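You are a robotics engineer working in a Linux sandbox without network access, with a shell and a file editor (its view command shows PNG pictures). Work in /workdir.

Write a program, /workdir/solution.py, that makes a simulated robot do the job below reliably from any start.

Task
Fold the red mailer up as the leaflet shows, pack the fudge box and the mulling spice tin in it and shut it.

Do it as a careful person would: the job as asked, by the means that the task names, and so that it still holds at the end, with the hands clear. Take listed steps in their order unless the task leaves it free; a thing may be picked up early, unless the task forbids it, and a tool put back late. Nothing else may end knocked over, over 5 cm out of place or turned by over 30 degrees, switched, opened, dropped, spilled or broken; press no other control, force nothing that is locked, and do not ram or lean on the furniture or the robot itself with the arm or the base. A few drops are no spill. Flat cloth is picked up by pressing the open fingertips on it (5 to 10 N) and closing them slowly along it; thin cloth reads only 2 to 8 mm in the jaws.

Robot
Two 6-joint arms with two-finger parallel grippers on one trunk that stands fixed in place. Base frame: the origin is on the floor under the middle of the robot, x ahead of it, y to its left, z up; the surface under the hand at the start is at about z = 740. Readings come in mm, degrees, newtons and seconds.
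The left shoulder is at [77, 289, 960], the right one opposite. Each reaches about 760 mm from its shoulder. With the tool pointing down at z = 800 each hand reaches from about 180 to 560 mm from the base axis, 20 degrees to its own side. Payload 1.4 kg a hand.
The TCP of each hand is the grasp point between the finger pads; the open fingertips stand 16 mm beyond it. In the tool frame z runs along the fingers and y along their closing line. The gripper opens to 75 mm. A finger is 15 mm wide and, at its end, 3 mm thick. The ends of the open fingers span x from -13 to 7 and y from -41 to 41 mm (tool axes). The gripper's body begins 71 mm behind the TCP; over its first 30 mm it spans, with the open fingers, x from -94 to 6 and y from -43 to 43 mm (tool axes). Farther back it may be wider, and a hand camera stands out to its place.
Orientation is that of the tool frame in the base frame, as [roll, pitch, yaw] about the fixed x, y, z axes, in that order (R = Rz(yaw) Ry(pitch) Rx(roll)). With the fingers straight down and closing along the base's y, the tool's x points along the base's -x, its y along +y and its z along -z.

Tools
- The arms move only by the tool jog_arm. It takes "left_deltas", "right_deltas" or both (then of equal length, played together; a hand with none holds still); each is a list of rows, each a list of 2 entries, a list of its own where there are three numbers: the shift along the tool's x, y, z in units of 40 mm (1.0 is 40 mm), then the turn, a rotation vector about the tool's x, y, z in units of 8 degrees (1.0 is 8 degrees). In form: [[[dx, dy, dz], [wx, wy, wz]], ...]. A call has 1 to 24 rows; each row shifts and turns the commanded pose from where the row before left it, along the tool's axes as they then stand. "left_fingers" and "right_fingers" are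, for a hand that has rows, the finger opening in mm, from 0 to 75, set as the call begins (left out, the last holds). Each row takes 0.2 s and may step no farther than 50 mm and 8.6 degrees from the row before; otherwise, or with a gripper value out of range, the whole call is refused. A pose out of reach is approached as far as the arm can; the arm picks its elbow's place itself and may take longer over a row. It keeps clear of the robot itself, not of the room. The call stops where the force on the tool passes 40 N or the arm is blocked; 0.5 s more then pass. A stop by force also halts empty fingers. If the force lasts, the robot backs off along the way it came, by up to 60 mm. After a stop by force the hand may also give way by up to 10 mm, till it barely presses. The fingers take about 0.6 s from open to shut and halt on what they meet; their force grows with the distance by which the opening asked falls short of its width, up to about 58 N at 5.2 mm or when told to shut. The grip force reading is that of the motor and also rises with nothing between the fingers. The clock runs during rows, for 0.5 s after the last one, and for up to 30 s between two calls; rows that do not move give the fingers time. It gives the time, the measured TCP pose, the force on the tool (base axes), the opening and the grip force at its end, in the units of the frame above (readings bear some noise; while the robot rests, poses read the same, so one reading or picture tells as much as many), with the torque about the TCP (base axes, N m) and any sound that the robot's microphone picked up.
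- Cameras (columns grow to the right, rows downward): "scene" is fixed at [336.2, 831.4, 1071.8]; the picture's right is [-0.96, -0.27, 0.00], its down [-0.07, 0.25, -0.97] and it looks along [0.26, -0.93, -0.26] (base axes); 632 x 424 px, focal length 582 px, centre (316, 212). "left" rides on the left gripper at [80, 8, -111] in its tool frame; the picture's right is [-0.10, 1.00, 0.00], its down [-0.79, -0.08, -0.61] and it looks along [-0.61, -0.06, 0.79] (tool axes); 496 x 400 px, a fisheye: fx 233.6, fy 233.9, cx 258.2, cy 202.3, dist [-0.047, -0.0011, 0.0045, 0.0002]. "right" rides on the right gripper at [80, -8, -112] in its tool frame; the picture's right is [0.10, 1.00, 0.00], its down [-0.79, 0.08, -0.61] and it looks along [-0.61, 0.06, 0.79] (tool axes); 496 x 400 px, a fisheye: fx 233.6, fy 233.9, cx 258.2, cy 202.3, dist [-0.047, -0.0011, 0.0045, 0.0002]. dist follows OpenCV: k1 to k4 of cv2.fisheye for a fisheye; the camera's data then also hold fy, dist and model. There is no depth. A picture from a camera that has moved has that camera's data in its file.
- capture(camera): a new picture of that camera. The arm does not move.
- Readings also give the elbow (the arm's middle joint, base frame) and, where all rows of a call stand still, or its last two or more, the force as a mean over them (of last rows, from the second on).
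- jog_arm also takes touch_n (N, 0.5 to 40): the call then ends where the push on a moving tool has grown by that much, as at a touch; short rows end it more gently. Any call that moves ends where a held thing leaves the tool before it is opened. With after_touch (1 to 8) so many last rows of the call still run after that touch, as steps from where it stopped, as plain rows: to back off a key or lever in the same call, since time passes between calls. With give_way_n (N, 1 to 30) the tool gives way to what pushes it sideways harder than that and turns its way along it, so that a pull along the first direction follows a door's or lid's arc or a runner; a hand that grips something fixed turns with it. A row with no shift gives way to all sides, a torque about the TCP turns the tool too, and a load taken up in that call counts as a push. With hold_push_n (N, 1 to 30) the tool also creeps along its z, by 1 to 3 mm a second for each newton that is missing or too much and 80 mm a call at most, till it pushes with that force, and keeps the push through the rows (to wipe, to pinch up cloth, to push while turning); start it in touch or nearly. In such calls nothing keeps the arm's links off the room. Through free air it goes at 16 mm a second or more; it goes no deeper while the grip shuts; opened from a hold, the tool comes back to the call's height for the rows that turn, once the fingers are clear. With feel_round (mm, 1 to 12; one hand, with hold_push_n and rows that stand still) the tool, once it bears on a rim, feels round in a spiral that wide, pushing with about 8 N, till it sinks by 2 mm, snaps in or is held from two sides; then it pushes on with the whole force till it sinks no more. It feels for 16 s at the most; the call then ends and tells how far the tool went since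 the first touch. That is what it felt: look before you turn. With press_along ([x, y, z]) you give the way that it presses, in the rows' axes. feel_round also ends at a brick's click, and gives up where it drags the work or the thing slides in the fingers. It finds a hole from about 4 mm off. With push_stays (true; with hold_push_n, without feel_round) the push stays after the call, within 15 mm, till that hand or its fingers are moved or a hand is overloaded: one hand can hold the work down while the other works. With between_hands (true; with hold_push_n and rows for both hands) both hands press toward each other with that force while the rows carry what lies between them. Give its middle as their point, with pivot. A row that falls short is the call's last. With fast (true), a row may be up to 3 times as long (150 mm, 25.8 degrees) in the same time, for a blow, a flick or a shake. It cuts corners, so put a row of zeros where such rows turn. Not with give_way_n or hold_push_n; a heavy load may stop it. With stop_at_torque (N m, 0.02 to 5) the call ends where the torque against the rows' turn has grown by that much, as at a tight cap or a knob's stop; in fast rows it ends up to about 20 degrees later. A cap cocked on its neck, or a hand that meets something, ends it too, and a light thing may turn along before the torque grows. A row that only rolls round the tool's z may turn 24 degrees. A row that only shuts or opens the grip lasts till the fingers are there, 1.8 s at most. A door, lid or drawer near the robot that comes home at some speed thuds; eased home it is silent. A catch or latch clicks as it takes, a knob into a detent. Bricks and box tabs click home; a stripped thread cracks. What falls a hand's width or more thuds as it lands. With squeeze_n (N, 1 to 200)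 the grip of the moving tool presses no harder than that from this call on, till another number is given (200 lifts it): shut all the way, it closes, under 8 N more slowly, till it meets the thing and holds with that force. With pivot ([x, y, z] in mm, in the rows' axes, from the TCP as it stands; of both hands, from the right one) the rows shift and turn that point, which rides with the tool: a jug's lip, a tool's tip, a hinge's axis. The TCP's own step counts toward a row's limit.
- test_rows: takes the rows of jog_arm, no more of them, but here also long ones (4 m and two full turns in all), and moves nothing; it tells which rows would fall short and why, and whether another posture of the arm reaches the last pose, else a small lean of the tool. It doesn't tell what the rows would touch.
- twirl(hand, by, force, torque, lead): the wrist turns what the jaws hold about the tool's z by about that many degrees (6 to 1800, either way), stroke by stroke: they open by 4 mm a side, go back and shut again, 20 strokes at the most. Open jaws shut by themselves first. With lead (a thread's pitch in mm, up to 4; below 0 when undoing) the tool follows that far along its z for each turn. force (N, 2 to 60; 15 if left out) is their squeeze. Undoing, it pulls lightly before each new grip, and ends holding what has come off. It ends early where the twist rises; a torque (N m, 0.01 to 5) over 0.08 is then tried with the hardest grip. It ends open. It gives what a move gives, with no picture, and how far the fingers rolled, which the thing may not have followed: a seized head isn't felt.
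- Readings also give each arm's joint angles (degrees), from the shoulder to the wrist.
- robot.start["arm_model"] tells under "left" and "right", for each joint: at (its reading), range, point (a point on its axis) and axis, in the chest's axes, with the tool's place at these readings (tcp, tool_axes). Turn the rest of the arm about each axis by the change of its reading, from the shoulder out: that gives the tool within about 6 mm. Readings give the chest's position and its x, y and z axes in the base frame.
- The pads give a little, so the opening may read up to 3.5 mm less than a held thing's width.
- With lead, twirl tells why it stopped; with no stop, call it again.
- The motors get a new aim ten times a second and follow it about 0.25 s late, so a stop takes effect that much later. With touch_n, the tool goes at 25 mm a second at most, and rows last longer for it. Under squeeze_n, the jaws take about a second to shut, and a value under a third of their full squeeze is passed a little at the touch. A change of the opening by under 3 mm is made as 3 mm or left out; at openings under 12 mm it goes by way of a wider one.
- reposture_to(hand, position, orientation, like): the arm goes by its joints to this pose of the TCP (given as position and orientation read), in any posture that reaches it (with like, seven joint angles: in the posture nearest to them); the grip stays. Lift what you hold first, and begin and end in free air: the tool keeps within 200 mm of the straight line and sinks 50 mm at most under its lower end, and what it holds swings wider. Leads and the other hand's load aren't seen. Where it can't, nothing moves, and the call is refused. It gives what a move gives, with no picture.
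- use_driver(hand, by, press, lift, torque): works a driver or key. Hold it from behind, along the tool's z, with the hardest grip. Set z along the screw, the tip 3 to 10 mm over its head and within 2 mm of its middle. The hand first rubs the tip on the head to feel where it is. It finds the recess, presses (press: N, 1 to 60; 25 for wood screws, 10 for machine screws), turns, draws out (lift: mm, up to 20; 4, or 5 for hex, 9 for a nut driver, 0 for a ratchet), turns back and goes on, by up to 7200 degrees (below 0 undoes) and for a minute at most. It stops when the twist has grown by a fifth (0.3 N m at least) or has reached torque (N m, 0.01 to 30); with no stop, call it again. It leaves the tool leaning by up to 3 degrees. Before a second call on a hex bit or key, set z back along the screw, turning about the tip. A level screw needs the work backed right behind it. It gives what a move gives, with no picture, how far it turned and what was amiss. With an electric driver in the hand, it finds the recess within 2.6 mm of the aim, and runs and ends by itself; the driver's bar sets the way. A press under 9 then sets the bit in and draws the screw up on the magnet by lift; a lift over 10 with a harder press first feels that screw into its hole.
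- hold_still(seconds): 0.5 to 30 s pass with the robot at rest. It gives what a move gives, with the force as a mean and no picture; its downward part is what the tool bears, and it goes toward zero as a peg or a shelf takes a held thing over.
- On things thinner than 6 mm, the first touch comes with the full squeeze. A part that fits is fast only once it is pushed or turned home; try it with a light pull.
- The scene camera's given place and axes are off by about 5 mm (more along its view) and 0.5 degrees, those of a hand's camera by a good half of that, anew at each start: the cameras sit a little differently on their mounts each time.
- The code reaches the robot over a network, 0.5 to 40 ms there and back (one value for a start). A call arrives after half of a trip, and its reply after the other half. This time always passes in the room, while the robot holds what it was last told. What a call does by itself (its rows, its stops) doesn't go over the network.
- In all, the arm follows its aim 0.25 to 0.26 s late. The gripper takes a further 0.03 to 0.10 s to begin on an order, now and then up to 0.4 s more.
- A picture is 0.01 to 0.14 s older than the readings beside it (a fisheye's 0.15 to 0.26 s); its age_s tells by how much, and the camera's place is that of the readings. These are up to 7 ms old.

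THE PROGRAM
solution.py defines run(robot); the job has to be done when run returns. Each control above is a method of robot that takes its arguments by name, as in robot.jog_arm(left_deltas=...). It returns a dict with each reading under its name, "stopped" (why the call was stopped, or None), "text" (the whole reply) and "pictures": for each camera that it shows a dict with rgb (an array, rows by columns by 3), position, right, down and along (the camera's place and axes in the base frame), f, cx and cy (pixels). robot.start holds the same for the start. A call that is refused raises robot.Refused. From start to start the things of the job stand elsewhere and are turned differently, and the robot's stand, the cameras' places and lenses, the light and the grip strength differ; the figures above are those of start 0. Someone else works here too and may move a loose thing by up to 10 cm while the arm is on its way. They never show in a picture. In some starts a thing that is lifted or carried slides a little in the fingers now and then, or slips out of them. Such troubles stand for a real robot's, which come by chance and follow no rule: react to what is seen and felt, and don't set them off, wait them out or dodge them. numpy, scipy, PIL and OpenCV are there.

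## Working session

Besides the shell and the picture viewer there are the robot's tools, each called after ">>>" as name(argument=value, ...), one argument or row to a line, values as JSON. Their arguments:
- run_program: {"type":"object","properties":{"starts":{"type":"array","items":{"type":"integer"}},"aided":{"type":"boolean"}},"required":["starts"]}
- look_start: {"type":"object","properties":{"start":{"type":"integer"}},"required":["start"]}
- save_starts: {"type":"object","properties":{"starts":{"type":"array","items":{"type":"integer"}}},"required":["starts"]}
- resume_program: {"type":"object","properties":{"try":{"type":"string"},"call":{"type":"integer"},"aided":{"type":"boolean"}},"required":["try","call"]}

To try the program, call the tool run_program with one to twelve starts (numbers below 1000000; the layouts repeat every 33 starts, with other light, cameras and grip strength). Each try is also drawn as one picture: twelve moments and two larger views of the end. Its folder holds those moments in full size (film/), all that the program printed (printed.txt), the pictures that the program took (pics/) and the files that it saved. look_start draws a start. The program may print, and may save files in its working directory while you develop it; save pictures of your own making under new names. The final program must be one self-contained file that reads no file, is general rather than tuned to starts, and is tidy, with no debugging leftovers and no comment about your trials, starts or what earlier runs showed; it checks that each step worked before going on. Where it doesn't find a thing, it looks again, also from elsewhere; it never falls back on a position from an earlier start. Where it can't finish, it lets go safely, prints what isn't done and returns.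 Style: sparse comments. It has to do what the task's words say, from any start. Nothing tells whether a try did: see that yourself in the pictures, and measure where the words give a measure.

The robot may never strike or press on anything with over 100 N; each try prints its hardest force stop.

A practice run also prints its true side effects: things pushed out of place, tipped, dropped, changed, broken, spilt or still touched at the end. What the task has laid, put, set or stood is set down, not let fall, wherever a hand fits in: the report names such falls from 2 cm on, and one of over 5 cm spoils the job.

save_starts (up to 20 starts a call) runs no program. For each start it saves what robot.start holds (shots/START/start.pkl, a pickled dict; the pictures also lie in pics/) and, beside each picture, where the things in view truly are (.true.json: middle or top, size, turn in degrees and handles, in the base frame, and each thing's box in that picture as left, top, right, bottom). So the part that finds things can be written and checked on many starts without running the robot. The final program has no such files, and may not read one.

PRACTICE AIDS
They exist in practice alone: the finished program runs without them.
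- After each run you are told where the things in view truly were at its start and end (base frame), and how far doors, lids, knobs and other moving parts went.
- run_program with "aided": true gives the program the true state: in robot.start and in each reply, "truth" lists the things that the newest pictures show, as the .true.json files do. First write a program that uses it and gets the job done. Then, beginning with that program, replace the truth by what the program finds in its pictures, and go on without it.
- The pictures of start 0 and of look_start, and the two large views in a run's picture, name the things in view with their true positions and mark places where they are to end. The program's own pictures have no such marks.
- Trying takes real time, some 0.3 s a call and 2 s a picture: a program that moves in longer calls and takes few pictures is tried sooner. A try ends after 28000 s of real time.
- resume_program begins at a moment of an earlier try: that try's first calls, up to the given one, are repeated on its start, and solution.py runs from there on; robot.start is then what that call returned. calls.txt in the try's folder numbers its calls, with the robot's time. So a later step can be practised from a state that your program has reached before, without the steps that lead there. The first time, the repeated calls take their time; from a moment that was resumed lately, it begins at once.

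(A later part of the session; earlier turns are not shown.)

```bash
cd /workdir; cat src/e_motion.py src/f_items.py
```

```text
# ---------------------------------------------------------------- getting about

UP = np.array([0, 0, 1.])
REST = {h: pose([290, 370 * SIDE[h], 930], DOWN) for h in HANDS}


def raised(P, dz):
    return pose([0, 0, dz]) @ P


def backed(P, by):
    return P @ pose([0, 0, -by])


def tilted(camera, x=0, y=0):
    """The camera's side toward an azimuth, the fingers tilted by so many degrees toward x and y."""
    return facing(camera, np.degrees(np.arctan2(y, x)), np.hypot(x, y))


def mirrored(s, p, way, point=TIP):
    """A pose given for the mailer's right side, on the side s."""
    camera, x, y = way
    return put([s * p[0], p[1], p[2]], tilted(camera if s > 0 else 180 - camera, s * x, y), point)


def bearing(h, p):
    d = np.asarray(p)[:2] - [60, 300 * SIDE[h]]
    return np.degrees(np.arctan2(d[1], d[0])), norm(d)


def joint_way(h, poses, fine):
    """Poses between these, turning joint by joint while the fingertips go straight."""
    way, qs = [], [inverse(h, P)[0] for P in poses]
    for a, b, P, Q in zip(qs, qs[1:], poses, poses[1:]):
        n = int(max(norm(gap(P, Q)[:3]), 5 * np.abs(b - a).max()) / fine) + 1
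        for t in np.arange(1, n) / n:
            J = forward(h, a + (b - a) * t)
            J[:3, 3] += apply(P, TIP) * (1 - t) + apply(Q, TIP) * t - apply(J, TIP)
            way.append(J)
        way.append(Q)
    return way


class Mover:
    """Moves the hands about the mailer and looks at it."""

    def __init__(self, robot):
        self.hands = Hands(robot)
        self.eye = Tracker(self.hands)
        self.lying = {}

    B = property(lambda self: self.eye.B)
    angles = property(lambda self: self.eye.angles)

    def panel(self, name, **angles):
        return frames({**self.angles, **{k.replace('_', ' '): v for k, v in angles.items()}})[name]

    def obstacles(self):
        unsure = {name: self.eye.doubt(name) for name in CREASES if self.eye.doubt(name) > 3.5}
        points = [apply(self.B, card_dots({name: angle + k * unsure.get(name, 0) for name, angle in self.angles.items()}))
                  for k in ((0, -1, 1) if unsure else (0,))]
        for item in self.lying.values():
            a, b, c = item['size']
            points.append(apply(item['pose'], list(product(np.linspace(-a, a, 12) / 2, np.linspace(-b, b, 5) / 2, [c]))))
        return np.vstack(points)

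    def room(self, h, P, opening, points):
        """Least room, in mm or thirds of a degree, that the arm has in this pose."""
        mate = self.hands.arm[OTHER[h]]
        q, margin = inverse(h, P)
        balls = arm_balls(h, q, opening)
        few, near = points[::6], points[norm(points - apply(P, [0, 0, -90]), axis=1) < 190]
        return min(3 * margin, stand_gap(h, balls) + 8, ball_gap(balls, arm_balls(mate.h, mate.q, mate.width)) + 4,
                   min(apply(P, corners)[:, 2].min() for corners, _ in hand_hulls(opening)) - TABLE,
                   np.min(hull_gaps(P, opening, near), initial=60), ball_gap(balls[6:16], np.c_[few, np.zeros(len(few))]))

    def travel(self, h, goal, opening=None, want=18):
        """Takes the hand through free air to a pose in the base frame."""
        arm, points = self.hands.arm[h], self.obstacles()
        start, wide = arm.goal, max(arm.width, opening or 0)
        ends = [(apply(P, TIP), self.room(h, P, wide, points) - 1) for P in (start, goal)]

        def lack(route, worst):
            most, skip = 0, 0
            for P in joint_way(h, [start, *route, goal], 12):
                if (skip := skip - 1) < 0:
                    need = min([want] + [room + .15 * norm(apply(P, TIP) - p) for p, room in ends])
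                    spare = self.room(h, P, wide, points) - need
                    most, skip = max(most, -spare), spare // 16
                    if most >= worst:
                        break
            return most

        lift = lambda P, z: raised(P, max(0, TABLE + z - P[2, 3]))
        outs = lambda P: [[], [backed(P, 70)], [lift(P, 110)], [lift(P, 180)], [lift(backed(P, 70), 150)],
                          [backed(P, 70), lift(backed(P, 120), 220)], [lift(backed(P, 70), 290)]]
        routes = [a + middle + b[::-1] for middle in ([], [REST[h]], [raised(REST[h], 80)])
                  for a, b in product(outs(start), outs(goal))]
        length = lambda route: sum(norm(gap(P, Q) * [1, 1, 1, 2, 2, 2]) for P, Q in zip([start, *route], [*route, goal]))
        least, best = np.inf, None
        for route in sorted(routes, key=length):
            if (lacking := lack(route, least)) < least:
                least, best = lacking, route
            if least < 1.5:
                break
        if least > 1.5 or ends[1][1] < 6: say('travel', h, 'lack', round(least), 'ends', round(ends[0][1]), round(ends[1][1])) #dev
        if least > want - 2:
            raise Trouble('the %s hand finds no clear way' % h)
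        if not self.hands.move(**{h: joint_way(h, [start, *best, goal], 38)}, step=45, spin=8.3, squeeze_n=200,
                               fingers={} if opening is None else {h: opening}):
            raise Trouble('the %s hand was stopped on its way' % h)

    def reach(self, h, P, opening=None):
        self.travel(h, self.B @ P, opening)

    def rest(self, *hands):
        for h in hands:
            self.travel(h, REST[h])

    def go(self, h, poses, force=None, point=TIP, opening=None, **options):
        """Moves one hand; poses and forces are in the mailer's frame."""
        poses = [self.B @ P for P in (poses if isinstance(poses, list) else [poses])]
        if force is not None:
            options['force'] = {h: (np.asarray(force, float) @ self.B[:3, :3].T, point)}
        if opening is not None:
            options['fingers'] = {h: opening}
        return self.hands.move(**{h: poses}, **options)

    def at(self, h):
        return inv(self.B) @ self.hands.arm[h].now()

    def aim(self, h):
        return inv(self.B) @ self.hands.arm[h].goal

    def approach(self, h, P, opening):
        """Goes to a pose near the work, or to the one that a function gives, and takes its bearings from there."""
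        wanted = P if callable(P) else lambda: P
        for _ in range(3):
            self.reach(h, wanted(), opening)
            if not self.eye.look(h):
                self.inspect(h)
            elif norm(gap(self.aim(h), wanted())[:3]) < 12:
                return
        self.reach(h, wanted(), opening)

    def viewpoints(self, h, names):
        F, points, arm = frames(self.angles), self.obstacles(), self.hands.arm[h]
        target = apply(self.B, np.mean([apply(F[name], DOTS[name]).mean(0) for name in ('base', *names, *names)], 0))
        azimuth, views = bearing(h, target)[0], [(self.eye.promise(h, arm.goal, names) - .3, arm.goal)]
        for tilt, aside, camera, far in product((15, 35, 55), (-55, -15, 25, 65), (-70, 0, 70), (110, 190)):
            P = put(target, facing(azimuth + 180 + camera, azimuth - SIDE[h] * aside, tilt), (20, 0, far))
            if apply(P, [0, 0, -150])[0] < 520 and self.room(h, P, arm.width, points) > 24:
                views.append((self.eye.promise(h, P, names) + norm(gap(arm.goal, P) * [1, 1, 1, 2, 2, 2]) / 600, P))
        return [P for _, P in sorted(views, key=lambda view: view[0])]

    def inspect(self, h, search=None, within=2.5):
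        """Looks, from one place after another, till the mailer is found and the creases' angles are known."""
        search, tried = dict(search or {}), []
        for _ in range(4):
            for P in self.viewpoints(h, search):
                if all(norm(gap(P, Q) * [1, 1, 1, 2, 2, 2]) > 90 for Q in tried):
                    tried.append(P)
                    with suppress(Trouble):
                        if P is not self.hands.arm[h].goal:
                            self.travel(h, P)
                        break
            if self.eye.look(h, search):
                search = {name: span for name, span in search.items() if self.eye.doubt(name) > within}
                if not search:
                    return
        raise Trouble('the %s cannot be made out' % ' and '.join(search or ['mailer']))


# ---------------------------------------------------------------- the loose things

WORK_BLANK = planar(385, -155, 5)
DRAG_SPOTS = [(s * x, y) for s in (-1, 1) for x, y in ((114, -86), (114, 86), (106, 185), (190, 0))]
MIDDLE = np.array([0, 45, 3.])


def stroke(h, points, camera, edge):
    """Poses that take the fingertip through these points, as far as the table and the arm's room go."""
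    poses, balls = [], []
    for p in points:
        azimuth, far = bearing(h, p)
        P = put(p, facing(azimuth + 180 + camera, azimuth, np.clip((far - 420) / 3.5, 0, 40)))
        q, margin = inverse(h, P)
        b = arm_balls(h, q, 0)
        if margin < 8 or stand_gap(h, b) < 15 or p[0] < edge + 15:
            break
        poses.append(P)
        balls.append(b)
    return poses, balls


def level_way(h, G, start, spot, yaws):
    """Poses that carry a thing just over the table to a spot, turned to whichever yaw suits the arm best."""
    ways = []
    for yaw, round_about in product(yaws, (0, 360)):
        by = wrap(yaw - yaw_of(start))
        by -= np.sign(by) * round_about
        way = [raised(planar(*(start[:2, 3] + (spot - start[:2, 3]) * t), yaw_of(start) + by * t * t) @ G, 12)
               for t in np.linspace(0, 1, 12)]
        ways.append((min(min(inverse(h, P)[1] for P in way[2:]), 25) - abs(by) / 100, way))
    return max(ways, key=lambda way: way[0])[1]


class Clearer(Mover):
    """Finds the things on the table and lays them out for the work."""

    def __init__(self, robot):
        super().__init__(robot)
        self.edges, self.hand_for = [], {}

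    def glance(self, h):
        found = self.eye.look(h)
        view = self.eye.view
        if found and (edge := near_edge(view)) is not None:
            self.edges.append(edge)
            self.eye.table_edge = np.median(self.edges)
        for name in ITEMS:
            item = find_item(view, name)
            if item and item['error'] < self.lying.get(name, {'error': 9})['error'] + .3:
                self.lying[name] = item
        return found

    def outlook(self, h, y=250):
        return put([340, SIDE[h] * y, TABLE + 170], facing(180, 0, 30))

    def survey(self):
        """Finds everything, and learns from the blank where the hands truly are."""
        for h in HANDS:
            self.glance(h)
        self.rest(*HANDS)
        for h in HANDS:
            target = np.clip(apply(self.B, MIDDLE), [330, -150, 0], [450, 150, 999])
            azimuth = bearing(h, target)[0]
            for camera, aside, tilt, far in ((70, 0, 15, 120), (0, 60, 40, 130), (-70, -30, 30, 110)):
                P = put(target, facing(azimuth + 180 + SIDE[h] * camera, azimuth - SIDE[h] * aside, tilt), (20, 0, far))
                if self.room(h, P, 75, self.obstacles()) > 30:
                    self.travel(h, P, 75)
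                    self.glance(h)
            self.travel(h, self.outlook(h), 75)
            self.glance(h)
        if self.eye.P[62, 62] > 3 ** 2:
            raise Trouble('the mailer is not found')
        for name in ITEMS:
            if name not in self.lying:
                self.seek(name)
        self.hand_for = dict(zip(sorted(ITEMS, key=lambda name: -self.lying[name]['pose'][1, 3]), HANDS))

    def seek(self, name):
        """Looks for a thing from one place after another."""
        self.lying.pop(name, None)
        hands = sorted(HANDS, key=lambda h: h != self.hand_for.get(name))
        for (x, y, tilt), h in product(((340, 250, 30), (300, 420, 5), (300, 150, 5), (400, 420, 35), (400, 130, 35)), hands):
            P = put([x, SIDE[h] * y, TABLE + 170], facing(180, 0, tilt))
            if self.room(h, P, 75, self.obstacles()) > 24:
                self.travel(h, P, 75)
                if item := find_item(View(self.hands, h), name):
                    self.lying[name] = item
                    return
        raise Trouble('the %s is not found' % name)

    def grasp_for(self, h, item):
        """The most upright grasp across the thing for which the arm has room, in the thing's frame."""
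        points, best = self.obstacles(), (0, None)
        points = points[points[:, 2] > item['pose'][2, 3] + item['size'][2] + 3]
        points = np.r_[points, np.zeros((1, 3))]
        for camera, along, across in product((0, 180), (0, 12, -12, 24, -24, 36, -36), (0, 7, -7)):
            G = put([0, 0, max(4 + abs(along) / 12 + abs(across) / 3, item['size'][2] - 22)], tilted(camera, along, across))
            room = min(self.room(h, raised(item['pose'] @ G, z), 75, points) for z in (25, 60))
            merit = min(room, 24) - abs(along) / 4 - abs(across) / 2
            if room > 15 and inverse(h, item['pose'] @ G)[1] > 5 and merit > best[0]:
                best = merit, G
        return best[1]

    def close_look(self, h, name, P):
        """Tells whether the thing still lies where it was thought to."""
        self.travel(h, P, 75)
        was = self.lying[name]['pose']
        item = find_item(View(self.hands, h), name, was[2, 3])
        report_item(self, name, item) #dev
        if not item:
            self.seek(name)
            return False
        self.lying[name] = item
        item['pose'] = item['pose'] @ pose(R=rot('z', 180 * (abs(wrap(yaw_of(item['pose']) - yaw_of(was))) > 90)))
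        return norm(gap(was, item['pose'])[:2]) < 20 and abs(gap(was, item['pose'])[5]) < 15

    def rake(self, h, name):
        """Draws a thing that lies too far for a grasp nearer with the fingertips."""
        azimuth = bearing(h, self.lying[name]['pose'][:3, 3])[0]
        out = rot('z', azimuth)[:, 0]
        if not self.close_look(h, name, put(self.lying[name]['pose'][:3, 3] + 70 * UP - 40 * out, facing(azimuth + 180, azimuth, 44))):
            return
        item = self.lying[name]
        depth = (np.array(item['size'][:2]) / 2 / (np.abs(out @ item['pose'][:3, :2]) + 1e-6)).min()
        P = max((put(item['pose'][:3, 3] + out * (depth + 22) + 9 * UP, facing(azimuth + camera, azimuth, tilt))
                 for camera, tilt in ((180, 42), (125, 48), (-125, 48), (100, 52), (-100, 52))),
                key=lambda P: min(inverse(h, raised(P, 25))[1], 4))
        self.travel(h, raised(pose(-out * 50) @ P, 45), 0)
        self.hands.move(**{h: [raised(P, 25), P, pose(-out * 125) @ P]}, step=14)
        self.hands.move(**{h: raised(pose(-out * 115) @ P, 55)})
        item['pose'] = pose(-out * 110) @ item['pose']

    def holds(self, h, width):
        return abs(self.hands.arm[h].width - width + 1) < 4.5

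    def carry(self, h, way, item):
        """Tells whether the thing is still in the fingers at the end of the way."""
        self.hands.carrying = True
        arrived = self.hands.move(**{h: way})
        self.hands.carrying = False
        return arrived and self.holds(h, item['size'][1])

    def pick(self, h, name):
        """Takes hold of a thing; gives the grasp in its frame and the thing."""
        for _ in range(9):
            G = self.grasp_for(h, self.lying[name])
            if G is None:
                self.rake(h, name)
            elif self.close_look(h, name, raised(self.lying[name]['pose'] @ G, 60)):
                item = self.lying[name]
                P = item['pose'] @ G
                self.hands.move(**{h: [raised(P, 28), P]}, fingers={h: item['size'][1] + 27}, step=16)
                self.hands.settle(h, within=2)
                self.hands.grip(h, 0, wait=9, squeeze_n=ITEMS[name]['squeeze'])
                show(self, 'picked', [h]) #dev
                if self.holds(h, item['size'][1]):
                    return G, self.lying.pop(name)
                self.hands.grip(h, 75, squeeze_n=200)
                self.hands.move(**{h: raised(P, 60)})
        raise Trouble('the %s cannot be picked up' % name)

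    def set_aside(self, name):
        """Lays a thing at the side of the table, clear of the folding."""
        h, card = self.hand_for[name], apply(self.B, card_dots({}))[:, :2]
        spot = next((np.array([400, SIDE[h] * y]) for y in (480, 510, 540) if norm(card - [400, SIDE[h] * y], axis=1).min() > 80),
                    np.array([400, SIDE[h] * 560]))
        for _ in range(4):
            G, item = self.pick(h, name)
            way = level_way(h, G, item['pose'], spot, (0, 180))
            if self.carry(h, way, item):
                self.hands.move(**{h: raised(way[-1], -13)}, step=7)
            self.hands.grip(h, 75, squeeze_n=200)
            self.lying[name] = dict(item, pose=self.hands.arm[h].now() @ inv(G))
            self.lying[name]['pose'] = planar(*self.lying[name]['pose'][:2, 3], yaw_of(self.lying[name]['pose']))
            P = raised(self.hands.arm[h].goal, 60)
            self.hands.move(**{h: P})
            self.close_look(h, name, P)
            if norm(self.lying[name]['pose'][:2, 3] - spot) < 35:
                return self.rest(h)
        raise Trouble('the %s cannot be set aside' % name)

    def drag(self, goal, press=8):
        """Drags the flat blank toward a pose under two fingertips."""
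        hands, B = self.hands, self.B
        by, middle = wrap(yaw_of(goal) - yaw_of(B)), apply(B, MIDDLE)
        shift = apply(goal, MIDDLE) - middle
        count = int(max(norm(shift) / 25, abs(by) / 8)) + 1
        course = [pose(middle + shift * t, rot('z', by * t)) @ pose(-middle) @ B for t in np.arange(count + 1) / count]
        ways = {h: [] for h in HANDS}
        for h, spot in product(HANDS, DRAG_SPOTS):
            points = [apply(M, (*spot, 3)) for M in course]
            poses, balls = max((stroke(h, points, a, self.eye.table_edge) for a in (0, -50, 50, -100, 100)),
                               key=lambda option: len(option[0]))
            ways[h].append((np.array(spot), poses, balls))
        plans = []
        for (a, left, left_balls), (b, right, right_balls) in product(ways['left'], ways['right']):
            n = 0
            while n < min(len(left), len(right)) and norm(a - b) > 200 and ball_gap(left_balls[n], right_balls[n]) > 30:
                n += 1
            plans.append((n - norm((a + b) / 2 - MIDDLE[:2]) / 60 + norm(a - b) / 1000 - 99 * (n < 2), dict(left=left[:n], right=right[:n]), a, b))
        merit, way, a, b = max(plans, key=lambda plan: plan[0])
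        say('drag', a, b, len(way['left']), 'of', count + 1) #dev
        if merit < -50:
            raise Trouble('the blank cannot be moved')
        for h in HANDS:
            with suppress(Trouble):
                self.travel(h, raised(way[h][0], 45), 0)
        if any(norm(gap(hands.arm[h].goal, raised(way[h][0], 45))) > 1 for h in HANDS):
            self.rest(*HANDS)
            for h in HANDS:
                self.travel(h, raised(way[h][0], 45), 0)
        if not self.eye.look('right') or norm(gap(B, self.B)[:2]) > 15:
            return
        hands.move(**{h: [raised(w[0], 8), raised(w[0], -1)] for h, w in way.items()}, step=12, wait=0)
        hands.move(force={h: (-press * UP, TIP) for h in way})
        pushes = {h: (press * (.55 * np.array([unit(apply(Q, TIP) - apply(P, TIP)) for P, Q in zip(w, w[1:])]) - UP), TIP)
                  for h, w in way.items()}
        hands.move(**{h: w[1:] for h, w in way.items()}, force=pushes, step=15)
        self.eye.moved(14, 6, course[len(way['left']) - 1])
        hands.move(**{h: [raised(hands.arm[h].now(), z) for z in (3, 40, 100)] for h in way})
        if not self.eye.look('right') | self.eye.look('left'):
            self.rest('left')
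            self.inspect('right')

    def lay_out_blank(self):
        """Draws the blank clear of whatever stands behind it, turns it there and slides it to the working place."""
        for _ in range(12):
            off, middle = gap(self.B, WORK_BLANK), apply(self.B, MIDDLE)
            if norm(off[:2]) < 14 and abs(off[5]) < 6:
                return self.rest('left')
            if abs(off[5]) < 25:
                self.drag(WORK_BLANK)
            else:
                yaw = yaw_of(self.B) if middle[0] > 400 else yaw_of(WORK_BLANK)
                self.drag(planar(365, -90, yaw) @ pose(-MIDDLE * [1, 1, 0]))
        raise Trouble('the blank does not get to the working place')
```

```bash
cd /workdir; cat src/g_tray.py src/h_lid.py
```

```text
# ---------------------------------------------------------------- folding the tray

WORK_TRAY = planar(430, 0, -90)
EAR_WAYS = {  # height of the push, then the ear's angle with the hand's way of leaning
    'front': (35, [(-12, -88, -25, 16), (40, -88, -25, 15), (85, -88, -29, 18), (125, -94, -38, 16), (157, -96, -35, 2)]),
    'back': (18, [(-14, -86, -63, 3), (40, -114, -47, 4), (85, -135, -31, 18), (125, -145, -15, 25), (157, -135, 5, 38)])}
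ROLL_UP = [  # the three creases, place of the fingertip on the inner wall, opening, the hand's lean, force
    (15, 3, 3, 205, -14, 0, -62, 9, .7), (30, 8, 8, 205, -14, 0, -65, 10, 1), (48, 17, 16, 205, -14, 0, -60, 13, 1.3),
    (65, 28, 26, 205, -12, 0, -50, 21, 1.6), (78, 37, 34, 203, -6, 25, -40, 29, 2), (88, 45, 42, 201, 2, 52, -32, 36, 2.5)]
LOCKING = [  # opening, squeeze, push of the palm
    (36, 200, 5), (22, 200, 3), (0, 20, 3), (0, 20, 16), (13, 200, 16), (0, 9, 16), (0, 9, 23), (13, 200, 22), (0, 14, 10),
    (0, 14, 25), (16, 200, 20)]
PALM = (6, 0, -63)


def crease_moment(length, angle, rest=0):
    """N mm with which a crease of this length resists."""
    return length / 30 * np.clip(angle - rest, 0, 12 + .4 * max(angle - 12, 0))


def on_panel(name, angle, point):
    """A point of the flat blank when this panel stands at the angle, and the way into its outer face."""
    M = frames({name: angle})[name]
    return apply(M, point), M[:3, 2]


def along_keys(keys, value):
    keys = np.array(keys, float)
    return [np.interp(value, keys[:, 0], column) for column in keys.T[1:]]


def wall_grasp(x, camera, leaning, angle):
    M = frames({'front wall': angle})['front wall'] @ inv(frames({'front wall': 90})['front wall'])
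    return M @ put([x, -56.5, 37.5], tilted(camera, leaning, 0))


def side_creases(side):
    return [side + part for part in (' outer wall', ' wall top', ' inner wall')]


class Folder(Clearer):
    """Folds the blank into an open tray."""

    def __init__(self, robot):
        super().__init__(robot)
        self.holding, self.locked = {}, set()

    def measure(self, h, spans, within=2.5):
        """spans: for each crease that has changed, the least, the likeliest and the largest angle."""
        for name, (low, likely, high) in spans.items():
            self.eye.expect({name: likely}, (high - low) / 5)
        self.inspect(h, {name: (span[0], span[2]) for name, span in spans.items()}, within)

    def pinch_up(self, spot, outward, sideways, press, squeeze):
        """Stands one fingertip on the spot, pinches the flap's edge with the other and rolls it up."""
        h, out = 'right', np.array([0, outward, 0.])
        arm, R = self.hands.arm[h], turn(out * sideways) @ facing(180)
        standing = lambda width: (0, -np.sign(R[:, 1] @ out) * width / 2, 16)
        rolled = lambda p, a, width=75: put(p, turn(np.cross(out, UP) * a) @ R, standing(width))
        p = np.array([*spot, 3 + abs(sideways) / 10])
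        self.approach(h, rolled(p + 50 * UP, -2.8), 75)
        self.go(h, rolled(p + 10 * UP, -2.8))
        self.hands.settle(h)
        self.go(h, rolled(p - 2 * UP, -2.8), step=5, wait=0)
        self.go(h, rolled(p, -2.8), force=-press * UP, point=standing(75))
        self.hands.grip(h, 0, wait=8, squeeze_n=squeeze)
        tip = standing(arm.width)
        show(self, 'pinched', [h], tip) #dev
        p[:2] = apply(self.at(h), tip)[:2]
        self.go(h, [rolled(p, a, arm.width) for a in np.linspace(3, 50, 7)], force=-press * UP, point=tip, spin=8, wait=0)
        show(self, 'rolled', [h], tip) #dev
        self.go(h, [raised(self.at(h), z) for z in (8, 20, 65)], opening=75, wait=0)
        self.eye.moved(3, 1.5)

    def lift_front_wall(self):
        for tries in range(6):
            if self.angles['front wall'] > 26 - 2 * tries:
                return
            self.pinch_up((-30, -49), -1, 6, 18, 14)
            self.measure('right', {'front wall': (-4, 22, 52)})
        raise Trouble('the front wall does not come up')

    def hold_base(self):
        P = put([0, -30, 3.5], tilted(180, 4, 33))
        self.reach('right', raised(P, 60), 0)
        self.go('right', [raised(P, 8), raised(P, -1)], step=10, wait=0)
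        self.go('right', P, force=-16 * UP)

    def leave_base(self):
        P = self.aim('right')
        self.go('right', [raised(P, 4), backed(P, 70), pose([0, -90, -10]) @ backed(P, 110)])

    def lift_back_wall(self):
        """Ends with the right hand holding the base down."""
        for _ in range(4):
            self.pinch_up((104, 45), 1, -12, 20, 12)
            self.eye.expect({'back wall': 16}, 3)
            self.hold_base()
            self.measure('left', {'back wall': (-2, 16, 40)}, 1.5)
            if self.angles['back wall'] > 11.5:
                return
            self.rest('left')
            self.leave_base()
        raise Trouble('the back wall does not come up')

    def overfold_back_wall(self, newtons):
        rest = self.angles['back wall']

        def at(angle, radius, tilt):
            p, inward = on_panel('back wall', angle, (0, 56.5 + radius, -3))
            return put(p, tilted(180, 8, -tilt)), inward * crease_moment(180, angle, rest) / radius

        keys = [(34, 185, 80), (43, 130, 80), (54, 70, 72), (72, 52, 62), (90, 55, 55), (110, 57, 47), (127, 58, 40)]
        keys = [key for key in keys if key[0] > rest]
        start = pose([0, 40, 0]) @ at(*keys[0])[0]
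        if rest < 30:
            start = put([0, 315, max(30, 200 * np.sin(np.radians(rest)) - 22)], tilted(180, 8, -77))
        self.approach('left', start, 0)
        if rest < 30:
            self.go('left', pose([0, -70, 0]) @ start)
        poses, forces = zip(*(at(*key) for key in keys))
        steep = unit([0, -.35, -1])
        self.go('left', [*poses, poses[-1]], force=[*forces, 1.15 * norm(forces[-1]) * steep], step=18)
        show(self, 'b127') #dev
        self.leave_base()
        for angle, share in ((139, .4), (147, .7), (152, .88), (156, 1)):
            pressed = self.go('left', at(angle, 58, 30)[0], force=newtons * share * steep, step=8, wait=2)
            show(self, 'b%d' % angle, ['left']) #dev
            if not pressed:
                break
        self.go('left', [at(angle, 50, tilt)[0] for angle, tilt in ((140, 35), (115, 45), (90, 55), (70, 62))], step=15)
        self.go('left', pose([0, 60, 20]) @ self.aim('left'))
        self.eye.moved(8, 3, self.B @ pose([0, -18, 0]))
        self.eye.loosen(2, 'lid')
        self.measure('right', {'back wall': (50, 86, 102), 'left back ear': (-48, -12, 8), 'right back ear': (-48, -12, 8)}, 4)

    def backstop(self, height):
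        """The left hand's shut fingers stand behind the back wall."""
        P = put(on_panel('back wall', self.angles['back wall'], (10, 56.5 + height, -4))[0], tilted(180, 3, -50))
        self.approach('left', pose([0, 30, 15]) @ P, 0)
        self.go('left', P, step=10)
        return P

    def overfold_front_wall(self, newtons):
        rest, R = self.angles['front wall'], tilted(180, 0, 10)
        edge = on_panel('front wall', rest, (0, -120, 0))[0]
        self.approach('right', put([25, edge[1] - 26, 75], R), 0)
        stop = self.backstop(7)
        self.go('right', put([25, edge[1] - 16, np.clip(edge[2] - 12, 9, 40)], R))
        for angle, y, z in ((45, -98, 24), (60, -82, 32), (90, -61, 45), (120, -36, 44), (135, -25, 38)):
            if angle > rest + 8:
                push = on_panel('front wall', max(angle, 90), (0, 0, 0))[1] * crease_moment(180, angle, rest) / 48
                self.hands.move(left=self.B @ stop, right=self.B @ put([25, y, z], R), step=12, wait=0,
                                force={'right': (self.B[:3, :3] @ push, TIP), 'left': (-self.B[:3, 1] * push[1], TIP)})
                show(self, 'f%d' % angle) #dev
        for angle, share in ((142, .5), (148, 1)):
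            p, inward = on_panel('front wall', angle, (25, -108.5, -2))
            self.go('right', put(p, R), force=newtons * share * unit(inward - .6 * UP), step=8, wait=2)
            show(self, 'f%d' % angle) #dev
        self.go('right', [put([25, y, z], R) for y, z in ((-30, 42), (-62, 52), (-90, 60), (-100, 95))], step=15)
        self.go('left', pose([0, 50, 25]) @ stop)
        self.eye.moved(5, 3)
        self.eye.loosen(5, 'back wall')
        self.measure('right', {'front wall': (30, 80, 102), 'left front ear': (-30, -4, 8), 'right front ear': (-30, -4, 8)}, 4)

    def fold_back_wall(self):
        if self.angles['back wall'] < 11.5:
            self.lift_back_wall()
        elif self.angles['back wall'] < 85:
            self.hold_base()
        for newtons in (30, 34, 36):
            if self.angles['back wall'] >= 85:
                return
            if newtons > 30:
                self.hold_base()
            self.overfold_back_wall(newtons)
        if self.angles['back wall'] < 78:
            raise Trouble('the back wall does not stay up')

    def fold_front_wall(self):
        for newtons in (17, 24, 30):
            if self.angles['front wall'] >= 70:
                return
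            self.overfold_front_wall(newtons)
        if self.angles['front wall'] < 62:
            raise Trouble('the front wall does not stay up')

    def take(self, h, grasp, way_out, opening, width):
        """Grips the mailer where the function grasp says, coming against way_out (tool axes)."""
        for _ in range(3):
            self.approach(h, lambda: grasp() @ pose(way_out), opening)
            self.go(h, grasp(), step=15)
            self.hands.settle(h, within=1.5)
            self.hands.grip(h, 0, wait=7, squeeze_n=30)
            show(self, 'took', [h]) #dev
            held = -2.5 < self.hands.arm[h].width - width < 2
            self.holding[h], self.eye.rocking = way_out, .4
            self.eye.moved(1.5, 1)
            if held:
                return
            self.let_go(h)
            self.eye.moved(6, 3)
        raise Trouble('the %s hand gets no hold of the mailer' % h)

    def let_go(self, h):
        if h in self.holding:
            self.go(h, self.aim(h), wait=0)
            self.hands.grip(h, 34, squeeze_n=200)
            self.go(h, self.aim(h) @ pose(self.holding.pop(h)))
            self.eye.rocking = .4 if self.holding else .1
            self.eye.moved(1.5, 1)

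    def hold_front(self, h, grasp, angle, goal=None):
        """Grips the front wall, stands it at the angle and slides the mailer to the goal."""
        if h not in self.holding:
            self.take(h, lambda: wall_grasp(*grasp, self.angles['front wall']), 55 * wall_grasp(*grasp, 90)[2, :3], 36, 3)
        B, P = self.B, wall_grasp(*grasp, angle)
        if goal is not None:
            shift, by = (goal - B)[:2, 3], wrap(yaw_of(goal) - yaw_of(B))
            self.hands.move(**{h: [planar(*(B[:2, 3] + shift * t), yaw_of(B) + by * t) @ P for t in np.linspace(0, 1, 9)]},
                            step=25, spin=6)
            self.eye.moved(5, 3, goal)
            self.eye.loosen(4, 'back wall')
        self.go(h, P, force=-6 * UP)
        self.eye.expect({'front wall': angle}, 2.5)
        show(self, 'held', [h]) #dev

    def turn_lid_away(self):
        if abs(wrap(yaw_of(self.B) + 90)) > 55:
            self.rest('left')
            self.hold_front('right', (20, 180, 0), 80, planar(415, -20, -50))
            self.free_front('right')
        self.rest('right')
        self.hold_front('left', (-40, 180, 35), 86, WORK_TRAY)

    def free_front(self, h):
        self.let_go(h)
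        self.eye.loosen(7, 'front wall')

    def overfold_ear(self, side, which, peak):
        s, name, (height, ways) = OUT[side], '%s %s ear' % (side, which), EAR_WAYS[which]
        rest, y = self.angles[name], (56.5 + height) * (1 if which == 'back' else -1)

        def at(angle):
            M = frames({**self.angles, name: angle})[name]
            R = mirrored(s, UP, along_keys(ways, angle))[:3, :3]
            return put(apply(M, (s * 130, y, -4)), R), M[:3, 2] * crease_moment(55, angle, rest) / 40

        self.approach(side, lambda: backed(at(self.angles[name] - 14)[0], 55), 0)
        poses, forces = zip(*map(at, [self.angles[name] - 14, *(a for a in (15, 40, 65, 85, 105, 125) if a > rest), peak]))
        self.go(side, list(poses), force=forces, step=12)
        show(self, 'ear', [side]) #dev
        way = self.B[:3, :3] @ unit(forces[-1])
        if self.hands.arm[side].miss() @ way > 2:
            self.hands.insist(side, way, most=6)
            show(self, 'insist', [side]) #dev
        P = at(peak - 8)[0]
        self.go(side, [P, raised(P, 25), raised(P, 80)], step=15)
        self.eye.moved(2, 1.5)
        self.eye.loosen(6, which + ' wall')
        self.measure(side, {name: (-20, 84, 120)}, 4)

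    def fold_ears(self, side):
        for which in ('back', 'front'):
            name, peak = '%s %s ear' % (side, which), 153
            for tries in range(4):
                if self.angles[name] > 77 - 3 * tries:
                    break
                peak = min(peak + 1.4 * (85 - self.angles[name]) * (tries > 0 and self.angles[name] > 55), 172)
                self.overfold_ear(side, which, peak)
            else:
                if self.angles[name] < 65:
                    raise Trouble('the %s does not stay folded' % name)

    def right_back_wall(self, side):
        """Eases the back wall upright, so that its ear fits under the side's top."""
        at = lambda x, angle, off: mirrored(OUT[side], on_panel('back wall', angle, (x, 82.5, -off))[0], (-86, -63, 3))
        self.approach(side, lambda: at(150, self.angles['back wall'] - 14, 14), 0)
        self.go(side, at(80, self.angles['back wall'] - 14, 14))
        self.go(side, at(80, 94, 5), force=[0, -4, 0], step=8)
        show(self, 'upright', [side]) #dev
        self.go(side, [at(80, 70, 14), at(160, 70, 14)])
        self.eye.expect({'back wall': 83}, 4)
        self.eye.moved(4, 2)

    def get_under_side(self, side):
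        """The holding hand tips the tray so that the other's fingertips can slide under the flap."""
        s, holder = OUT[side], OTHER[side]
        under = lambda x, z: mirrored(s, (x, -14, z), (-90, -60, 9))
        self.approach(side, under(258, 28), 0)
        G, edge = self.aim(holder), pose([-s * 93.3, 0, 0])
        tipped = lambda a: edge @ pose(R=rot('y', -s * a)) @ inv(edge) @ G
        self.go(holder, [tipped(a) for a in (3, 5, 7)], force=-4 * UP, step=8, spin=3)
        show(self, 'tipped') #dev
        self.go(side, [under(235, 12), under(203, 12)], step=20)
        self.go(holder, [tipped(a) for a in (5, 3, 0)], force=-4 * UP, step=8, spin=3, wait=0)
        self.go(holder, G, force=-9 * UP)
        self.eye.moved(2, 1)
        self.eye.expect(dict(zip(side_creases(side), (6, 1, 1))), 2.5)
        self.eye.look(side)

    def curl_side(self, side):
        """Curls the side over the ears and ends with the fingers astride it."""
        s, names = OUT[side], side_creases(side)
        for *angles, x, y, opening, tilt_x, tilt_y, newtons in ROLL_UP:
            M, tip = frames(dict(zip(names, angles)))[names[2]], (0, s * (opening / 2 + 1.5 * (opening > 0)), 16)
            P = put(apply(M, (s * x, y, -2)), mirrored(s, UP, (-90, tilt_x, tilt_y))[:3, :3], tip)
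            self.go(side, P, force=newtons * M[:3, 2], point=tip, opening=opening, step=12, wait=2 * (opening > 0))
            show(self, 's%d' % angles[0], [side], tip) #dev
        for y, z, opening, tilt in ((10, 38, 50, -22), (14, 28, 46, -12), (17, 19, 40, -4)):
            tip = (0, -s * opening / 2, 16)
            self.go(side, mirrored(s, (95, y, z), (-90, tilt, 42), tip), force=-2 * UP, point=tip, opening=opening, step=6)
            show(self, 'z%d' % z, [side], tip) #dev

    def lock_side(self, side):
        """The jaws bring the tabs over their slots and the palm presses them in; tells whether they clicked."""
        s, clicks = OUT[side], self.hands.clicks
        for opening, squeeze, newtons in LOCKING:
            P = mirrored(s, (95, 18, 11), (-90, 0, 42), (0, -s * max(opening, 9.5) / 2, 16))
            self.go(side, P, force=-newtons * UP, point=PALM, opening=opening, squeeze_n=squeeze, step=6, wait=4)
            show(self, 'w%d/%d' % (opening, squeeze), [side]) #dev
            if self.hands.clicks > clicks:
                break
        P = mirrored(s, (90, 18, 11), (-90, 0, 42))
        self.go(side, P, force=-12 * UP, point=PALM, opening=24, squeeze_n=200, wait=2)
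        show(self, 'open', [side]) #dev
        self.go(side, [P, backed(P, 80)])
        self.eye.moved(2, 1.5)
        return self.hands.clicks > clicks

    def fold_side(self, side):
        names = side_creases(side)
        if side not in self.locked:
            if not self.locked:
                self.right_back_wall(side)
            self.get_under_side(side)
            self.curl_side(side)
            checkpoint(self, side + '_curled') #dev
            if not self.lock_side(side):
                raise Trouble('the %s side does not lock' % side)
            self.eye.expect({**dict.fromkeys(names, 90), side + ' front ear': 90, side + ' back ear': 90}, 1.5)
            self.eye.expect({'front wall': 88.5, 'back wall': 88.5}, 2)
            self.inspect(side)
            self.locked.add(side)

    def hold_side(self, h):
        P = mirrored(OUT[h], (90, 0, 30), (-90, 0, 35))
        if h not in self.holding:
            self.take(h, lambda: P, -60 * UP, 34, 9)
        self.go(h, P, force=-6 * UP)

    def fold_right_ears(self):
        self.turn_lid_away()
        self.fold_ears('right')

    def hand_over_front(self):
        if 'right' not in self.holding:
            self.free_front('left')
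            self.rest('left')
        self.hold_front('right', (40, 0, -35), 86)

    def fold_left_ears(self):
        self.hand_over_front()
        self.fold_ears('left')

    def fold_left_side(self):
        self.hand_over_front()
        self.hold_front('right', (40, 0, -35), 90)
        self.fold_side('left')

    def fold_right_side(self):
        self.let_go('right')
        self.rest('right')
        self.hold_side('left')
        self.fold_side('right')
        self.let_go('left')


# ---------------------------------------------------------------- packing and shutting

WORK_LID = planar(410, -60, -15)
TUCK_REST = 54
WING_WAY = [  # the wing's angle, place of the pushing fingertip along and before the lid, opening
    (15, 120, 8, 12), (35, 115, 24, 29), (55, 106, 34, 39), (75, 95, 40, 45), (95, 80, 41, 46), (115, 65, 38, 43),
    (135, 54, 30, 35), (150, 48, 22, 26), (165, 45, 13, 15)]
SHUT_WAY = [(10, 66), (22, 76), (32, 84), (40, 94), (45, 104), (50, 112), (55, 115), (59, 115), (63, 114), (67, 112)]


class Packer(Folder):
    """Packs the tray and shuts its lid."""

    def __init__(self, robot):
        super().__init__(robot)
        self.packed = {}

    def find_in_tray(self, h, name, floor):
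        """Tells whether the thing is seen to lie in the tray."""
        s = OUT[h]
        for p, way in (((10, -12, 105), (0, 0, 9)), ((0, -20, 120), (-90, 0, 12)), ((-20, -12, 100), (0, -15, 15))):
            with suppress(Trouble):
                self.reach(h, mirrored(s, p, way), 75)
            self.eye.look(h)
            for level in sorted({floor, 3}, reverse=True):
                item = find_item(self.eye.view, name, TABLE + level)
                report_item(self, name, item) #dev
                if item and (np.abs((place := inv(self.B) @ item['pose'])[:2, 3]) < [70, 45]).all():
                    self.packed[name] = dict(item, place=place)
                    return True
        return False

    def pack(self, name):
        h, below = self.hand_for[name], list(self.packed.values())
        s, floor = OUT[h], 3 + sum(item['size'][2] for item in below)
        x, y = np.clip(below[0]['place'][:2, 3], [-30, -16], [30, 8]) if below else (0, 3)
        for _ in range(4):
            G, item = self.pick(h, name)
            width = item['size'][1]
            M = pose([x, y, floor + width / 13], rot('x', 9) @ rot('z', 180 * (s * G[0, 0] < 0)))
            Q, beside = M @ G, self.B @ pose([s * 200 - x, -20, 0]) @ M
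            way = level_way(h, G, item['pose'], beside[:2, 3], [yaw_of(beside)])
            way += [raised(beside @ G, 88 - floor), self.B @ raised(Q, 88 - floor), self.B @ raised(Q, 25)]
            carried = self.carry(h, way, item)
            show(self, 'above', [h]) #dev
            if carried:
                self.hands.settle(h, within=2)
                self.go(h, raised(Q, -1), step=6)
                show(self, 'down', [h]) #dev
            self.hands.grip(h, width + 7, squeeze_n=200)
            P = self.aim(h)
            self.go(h, [raised(P, 30), raised(P, max(35, 120 - P[2, 3]))])
            self.eye.moved(2, 1)
            if self.find_in_tray(h, name, floor):
                return self.rest(h)
            self.seek(name)
        raise Trouble('the %s does not get into the mailer' % name)

    def pack_both(self):
        self.rest(*HANDS)
        for name in ITEMS:
            if name not in self.packed:
                self.pack(name)

    def tuck_grasp(self, h, lid=None, tuck=None):
        s, angles = OUT[h], self.angles
        M = self.panel('tuck flap', lid=angles['lid'] if lid is None else lid,
                       tuck_flap=angles['tuck flap'] if tuck is None else tuck)
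        z = -unit([s * .62, .78, 0])
        x = np.array([-s * z[1], s * z[0], 0])
        return M @ put([s * 42, 250, 1.5], np.column_stack([x, np.cross(z, x), z]))

    def hold_tuck(self, h):
        if h not in self.holding:
            self.take(h, lambda: self.tuck_grasp(h), -60 * UP, 40, 3)

    def fold_tuck(self):
        if self.angles['tuck flap'] > 40:
            return
        self.hold_front('left', (-40, 180, 42), 90, WORK_TRAY)
        self.hold_tuck('right')
        rest, turns = self.angles['lid'], np.array([20, 45, 70, 95, 115])
        lids = rest + (-35 - rest) * turns / 115
        self.go('right', [self.tuck_grasp('right', lid, tuck) for lid, tuck in zip(lids, turns)],
                force=[-self.panel('lid', lid=lid)[:3, 2] * (crease_moment(154, tuck) + crease_moment(164, -lid)) / 110
                       for lid, tuck in zip(lids, turns)])
        show(self, 'tuck', ['right']) #dev
        self.go('right', [self.tuck_grasp('right', -20, 80), self.tuck_grasp('right', 0, TUCK_REST)])
        show(self, 'back', ['right']) #dev
        self.eye.expect({'lid': 0, 'tuck flap': TUCK_REST}, 5)
        self.eye.moved(3, 2)

    def overfold_wing(self, side):
        s, name = OUT[side], side + ' lid wing'
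        R = mirrored(s, UP, (183, -70, -2))[:3, :3]
        tip = lambda opening: (0, np.sign(R[:, 1] @ self.panel('lid')[:3, 2]) * opening / 2, 16)
        at = lambda x, before, opening: put(apply(self.panel('lid'), (s * x, 180, 1.5 + before)), R, tip(opening))
        self.approach(side, lambda: backed(at(120, -20, 0), 45), 0)
        self.go(side, at(120, -20, 0))
        normal, rest = self.panel('lid')[:3, 2], self.angles[name]
        for angle, x, before, opening in WING_WAY:
            push = frames({**self.angles, name: angle})[name][:3, 2] * crease_moment(99, angle, rest) / 38
            push -= normal * (push @ normal) * np.clip((angle - 95) / 30, 0, 1)
            self.go(side, at(x, before, opening), force=push, point=tip(opening), opening=opening, step=10, wait=2)
            show(self, 'w%d' % angle, [side], tip(opening)) #dev
        self.hands.grip(side, 0, squeeze_n=25)
        show(self, 'pinch', [side]) #dev
        for x, before, opening in ((52, 32, 40), (70, 50, 58), (98, 54, 62)):
            self.go(side, at(x, before, opening), opening=opening, step=15, wait=2, squeeze_n=200)
        self.go(side, backed(self.aim(side), 55))
        self.eye.moved(3, 2)
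        self.eye.loosen(3, 'lid', 'tuck flap')
        self.measure(side, {name: (-10, 92, 125)}, 4)

    def fold_wings(self):
        for side in HANDS:
            name, holder = side + ' lid wing', OTHER[side]
            if self.angles[name] > 75:
                continue
            if holder not in self.holding:
                self.let_go(side)
                self.rest(side)
                self.eye.loosen(5, 'lid', 'tuck flap')
                self.hold_tuck(holder)
            self.go(holder, self.tuck_grasp(holder, 0), force=-7 * UP)
            self.eye.expect({'lid': 0}, 4)
            self.let_go(side)
            for _ in range(3):
                self.overfold_wing(side)
                if self.angles[name] > 75:
                    break
            else:
                raise Trouble('the %s does not stay folded' % name)
        for h in HANDS:
            self.let_go(h)
        self.eye.loosen(5, 'lid', 'tuck flap')

    def turn_for_shutting(self):
        off = gap(self.B, WORK_LID)
        if norm(off[:2]) > 25 or abs(off[5]) > 12:
            self.rest('right')
            self.hold_front('left', (-40, 180, 42), 90, WORK_LID)
            self.let_go('left')

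    def guiding(self, lid, tuck, off=0):
        """One fingertip on the tuck flap and the other on or over the lid; gives the pose and the opening."""
        on_tuck = apply(self.panel('tuck flap', lid=lid, tuck_flap=tuck), (0, 262, -off))
        if lid < 36:
            tilt = np.interp(lid, (0, 10, 32), (20, 16, 4))
            R = tilted(180, max(0, tilt - 10), tilt)
            return put(on_tuck, R, (0, -30 * np.sign(R[1, 1]), 16)), 60
        span = apply(self.panel('lid', lid=lid), (0, 193, -3 * (lid < 43))) - on_tuck
        return put(on_tuck + span / 2, tilted(180, 0, np.degrees(np.arctan2(span[2], span[1])))), norm(span)

    def guide_tuck_in(self, stop):
        hands, R = self.hands, self.B[:3, :3]
        lid_rest, tuck_rest = self.angles['lid'], self.angles['tuck flap']
        extra = {h: np.zeros(3) for h in HANDS}
        for lid, tuck in [(lid_rest, tuck_rest)] + [key for key in SHUT_WAY if key[0] > lid_rest + 3]:
            P, opening = self.guiding(lid, tuck)
            on_tuck = 4.5 * (tuck - tuck_rest) / 33
            on_lid = (.8 * crease_moment(164, lid - lid_rest) - on_tuck * (33 + 109.6 * np.cos(np.radians(tuck)))) / 74
            push = .8 * R @ (on_tuck * self.panel('tuck flap', lid=lid, tuck_flap=tuck)[:3, 2]
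                             + max(0, on_lid) * (lid > 35) * self.panel('lid', lid=lid)[:3, 2])
            back = -R[:, 1] * max(0, push @ R[:, 1] - 1.5)
            for _ in range(3 if lid > 42 else 1):
                hands.move(left=self.B @ stop, right=self.B @ P, fingers={'right': opening}, step=10,
                           force={'right': (push + extra['right'], TIP), 'left': (back + extra['left'], TIP)})
                show(self, 'c%d/%d' % (lid, tuck)) #dev
                for h, arm in hands.arm.items():
                    if norm(arm.miss()) > 1.5:
                        extra[h] += .75 * np.linalg.solve(arm.softness(), arm.miss())
                        extra[h] *= min(1, 10 / norm(extra[h]))
                if norm(hands.arm['right'].miss()) < 2.5:
                    break

    def press_lid(self, stop):
        R = tilted(180, 0, 3)
        tip = (0, 31 * np.sign(R[1, 1]), 16)
        on_lid = lambda lid: put(apply(self.panel('lid', lid=lid), (0, 195, 0)), R, tip)
        self.hands.move(left=self.B @ stop, right=self.B @ on_lid(70), force={'right': (-2 * UP, TIP)}, fingers={'right': 62}, step=5)
        for lid, newtons in ((76, 3), (84, 4), (90, 6), (90, 12)):
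            self.go('right', on_lid(lid), force=-newtons * UP, point=tip, step=6, wait=2)
            show(self, 'p%d' % lid, ['right']) #dev
        self.go('right', [raised(on_lid(90), z) for z in (8, 40, 90)], step=15)

    def shut(self):
        for _ in range(4):
            if self.angles['lid'] > 86:
                return
            self.turn_for_shutting()
            stop = put((0, 58, 35), tilted(180, 0, -55))
            self.approach('left', pose([0, 30, 12]) @ stop, 0)
            self.approach('right', lambda: self.guiding(self.angles['lid'], self.angles['tuck flap'], off=25)[0], 60)
            self.go('left', stop, step=10)
            self.guide_tuck_in(stop)
            self.press_lid(stop)
            self.go('left', pose([0, 50, 30]) @ stop)
            self.eye.moved(4, 2)
            self.eye.expect({'left lid wing': 90, 'right lid wing': 90}, 3)
            self.measure('right', {'lid': (30, 88, 94), 'tuck flap': (30, 88, 110)}, 30)
        raise Trouble('the lid does not stay shut')
```

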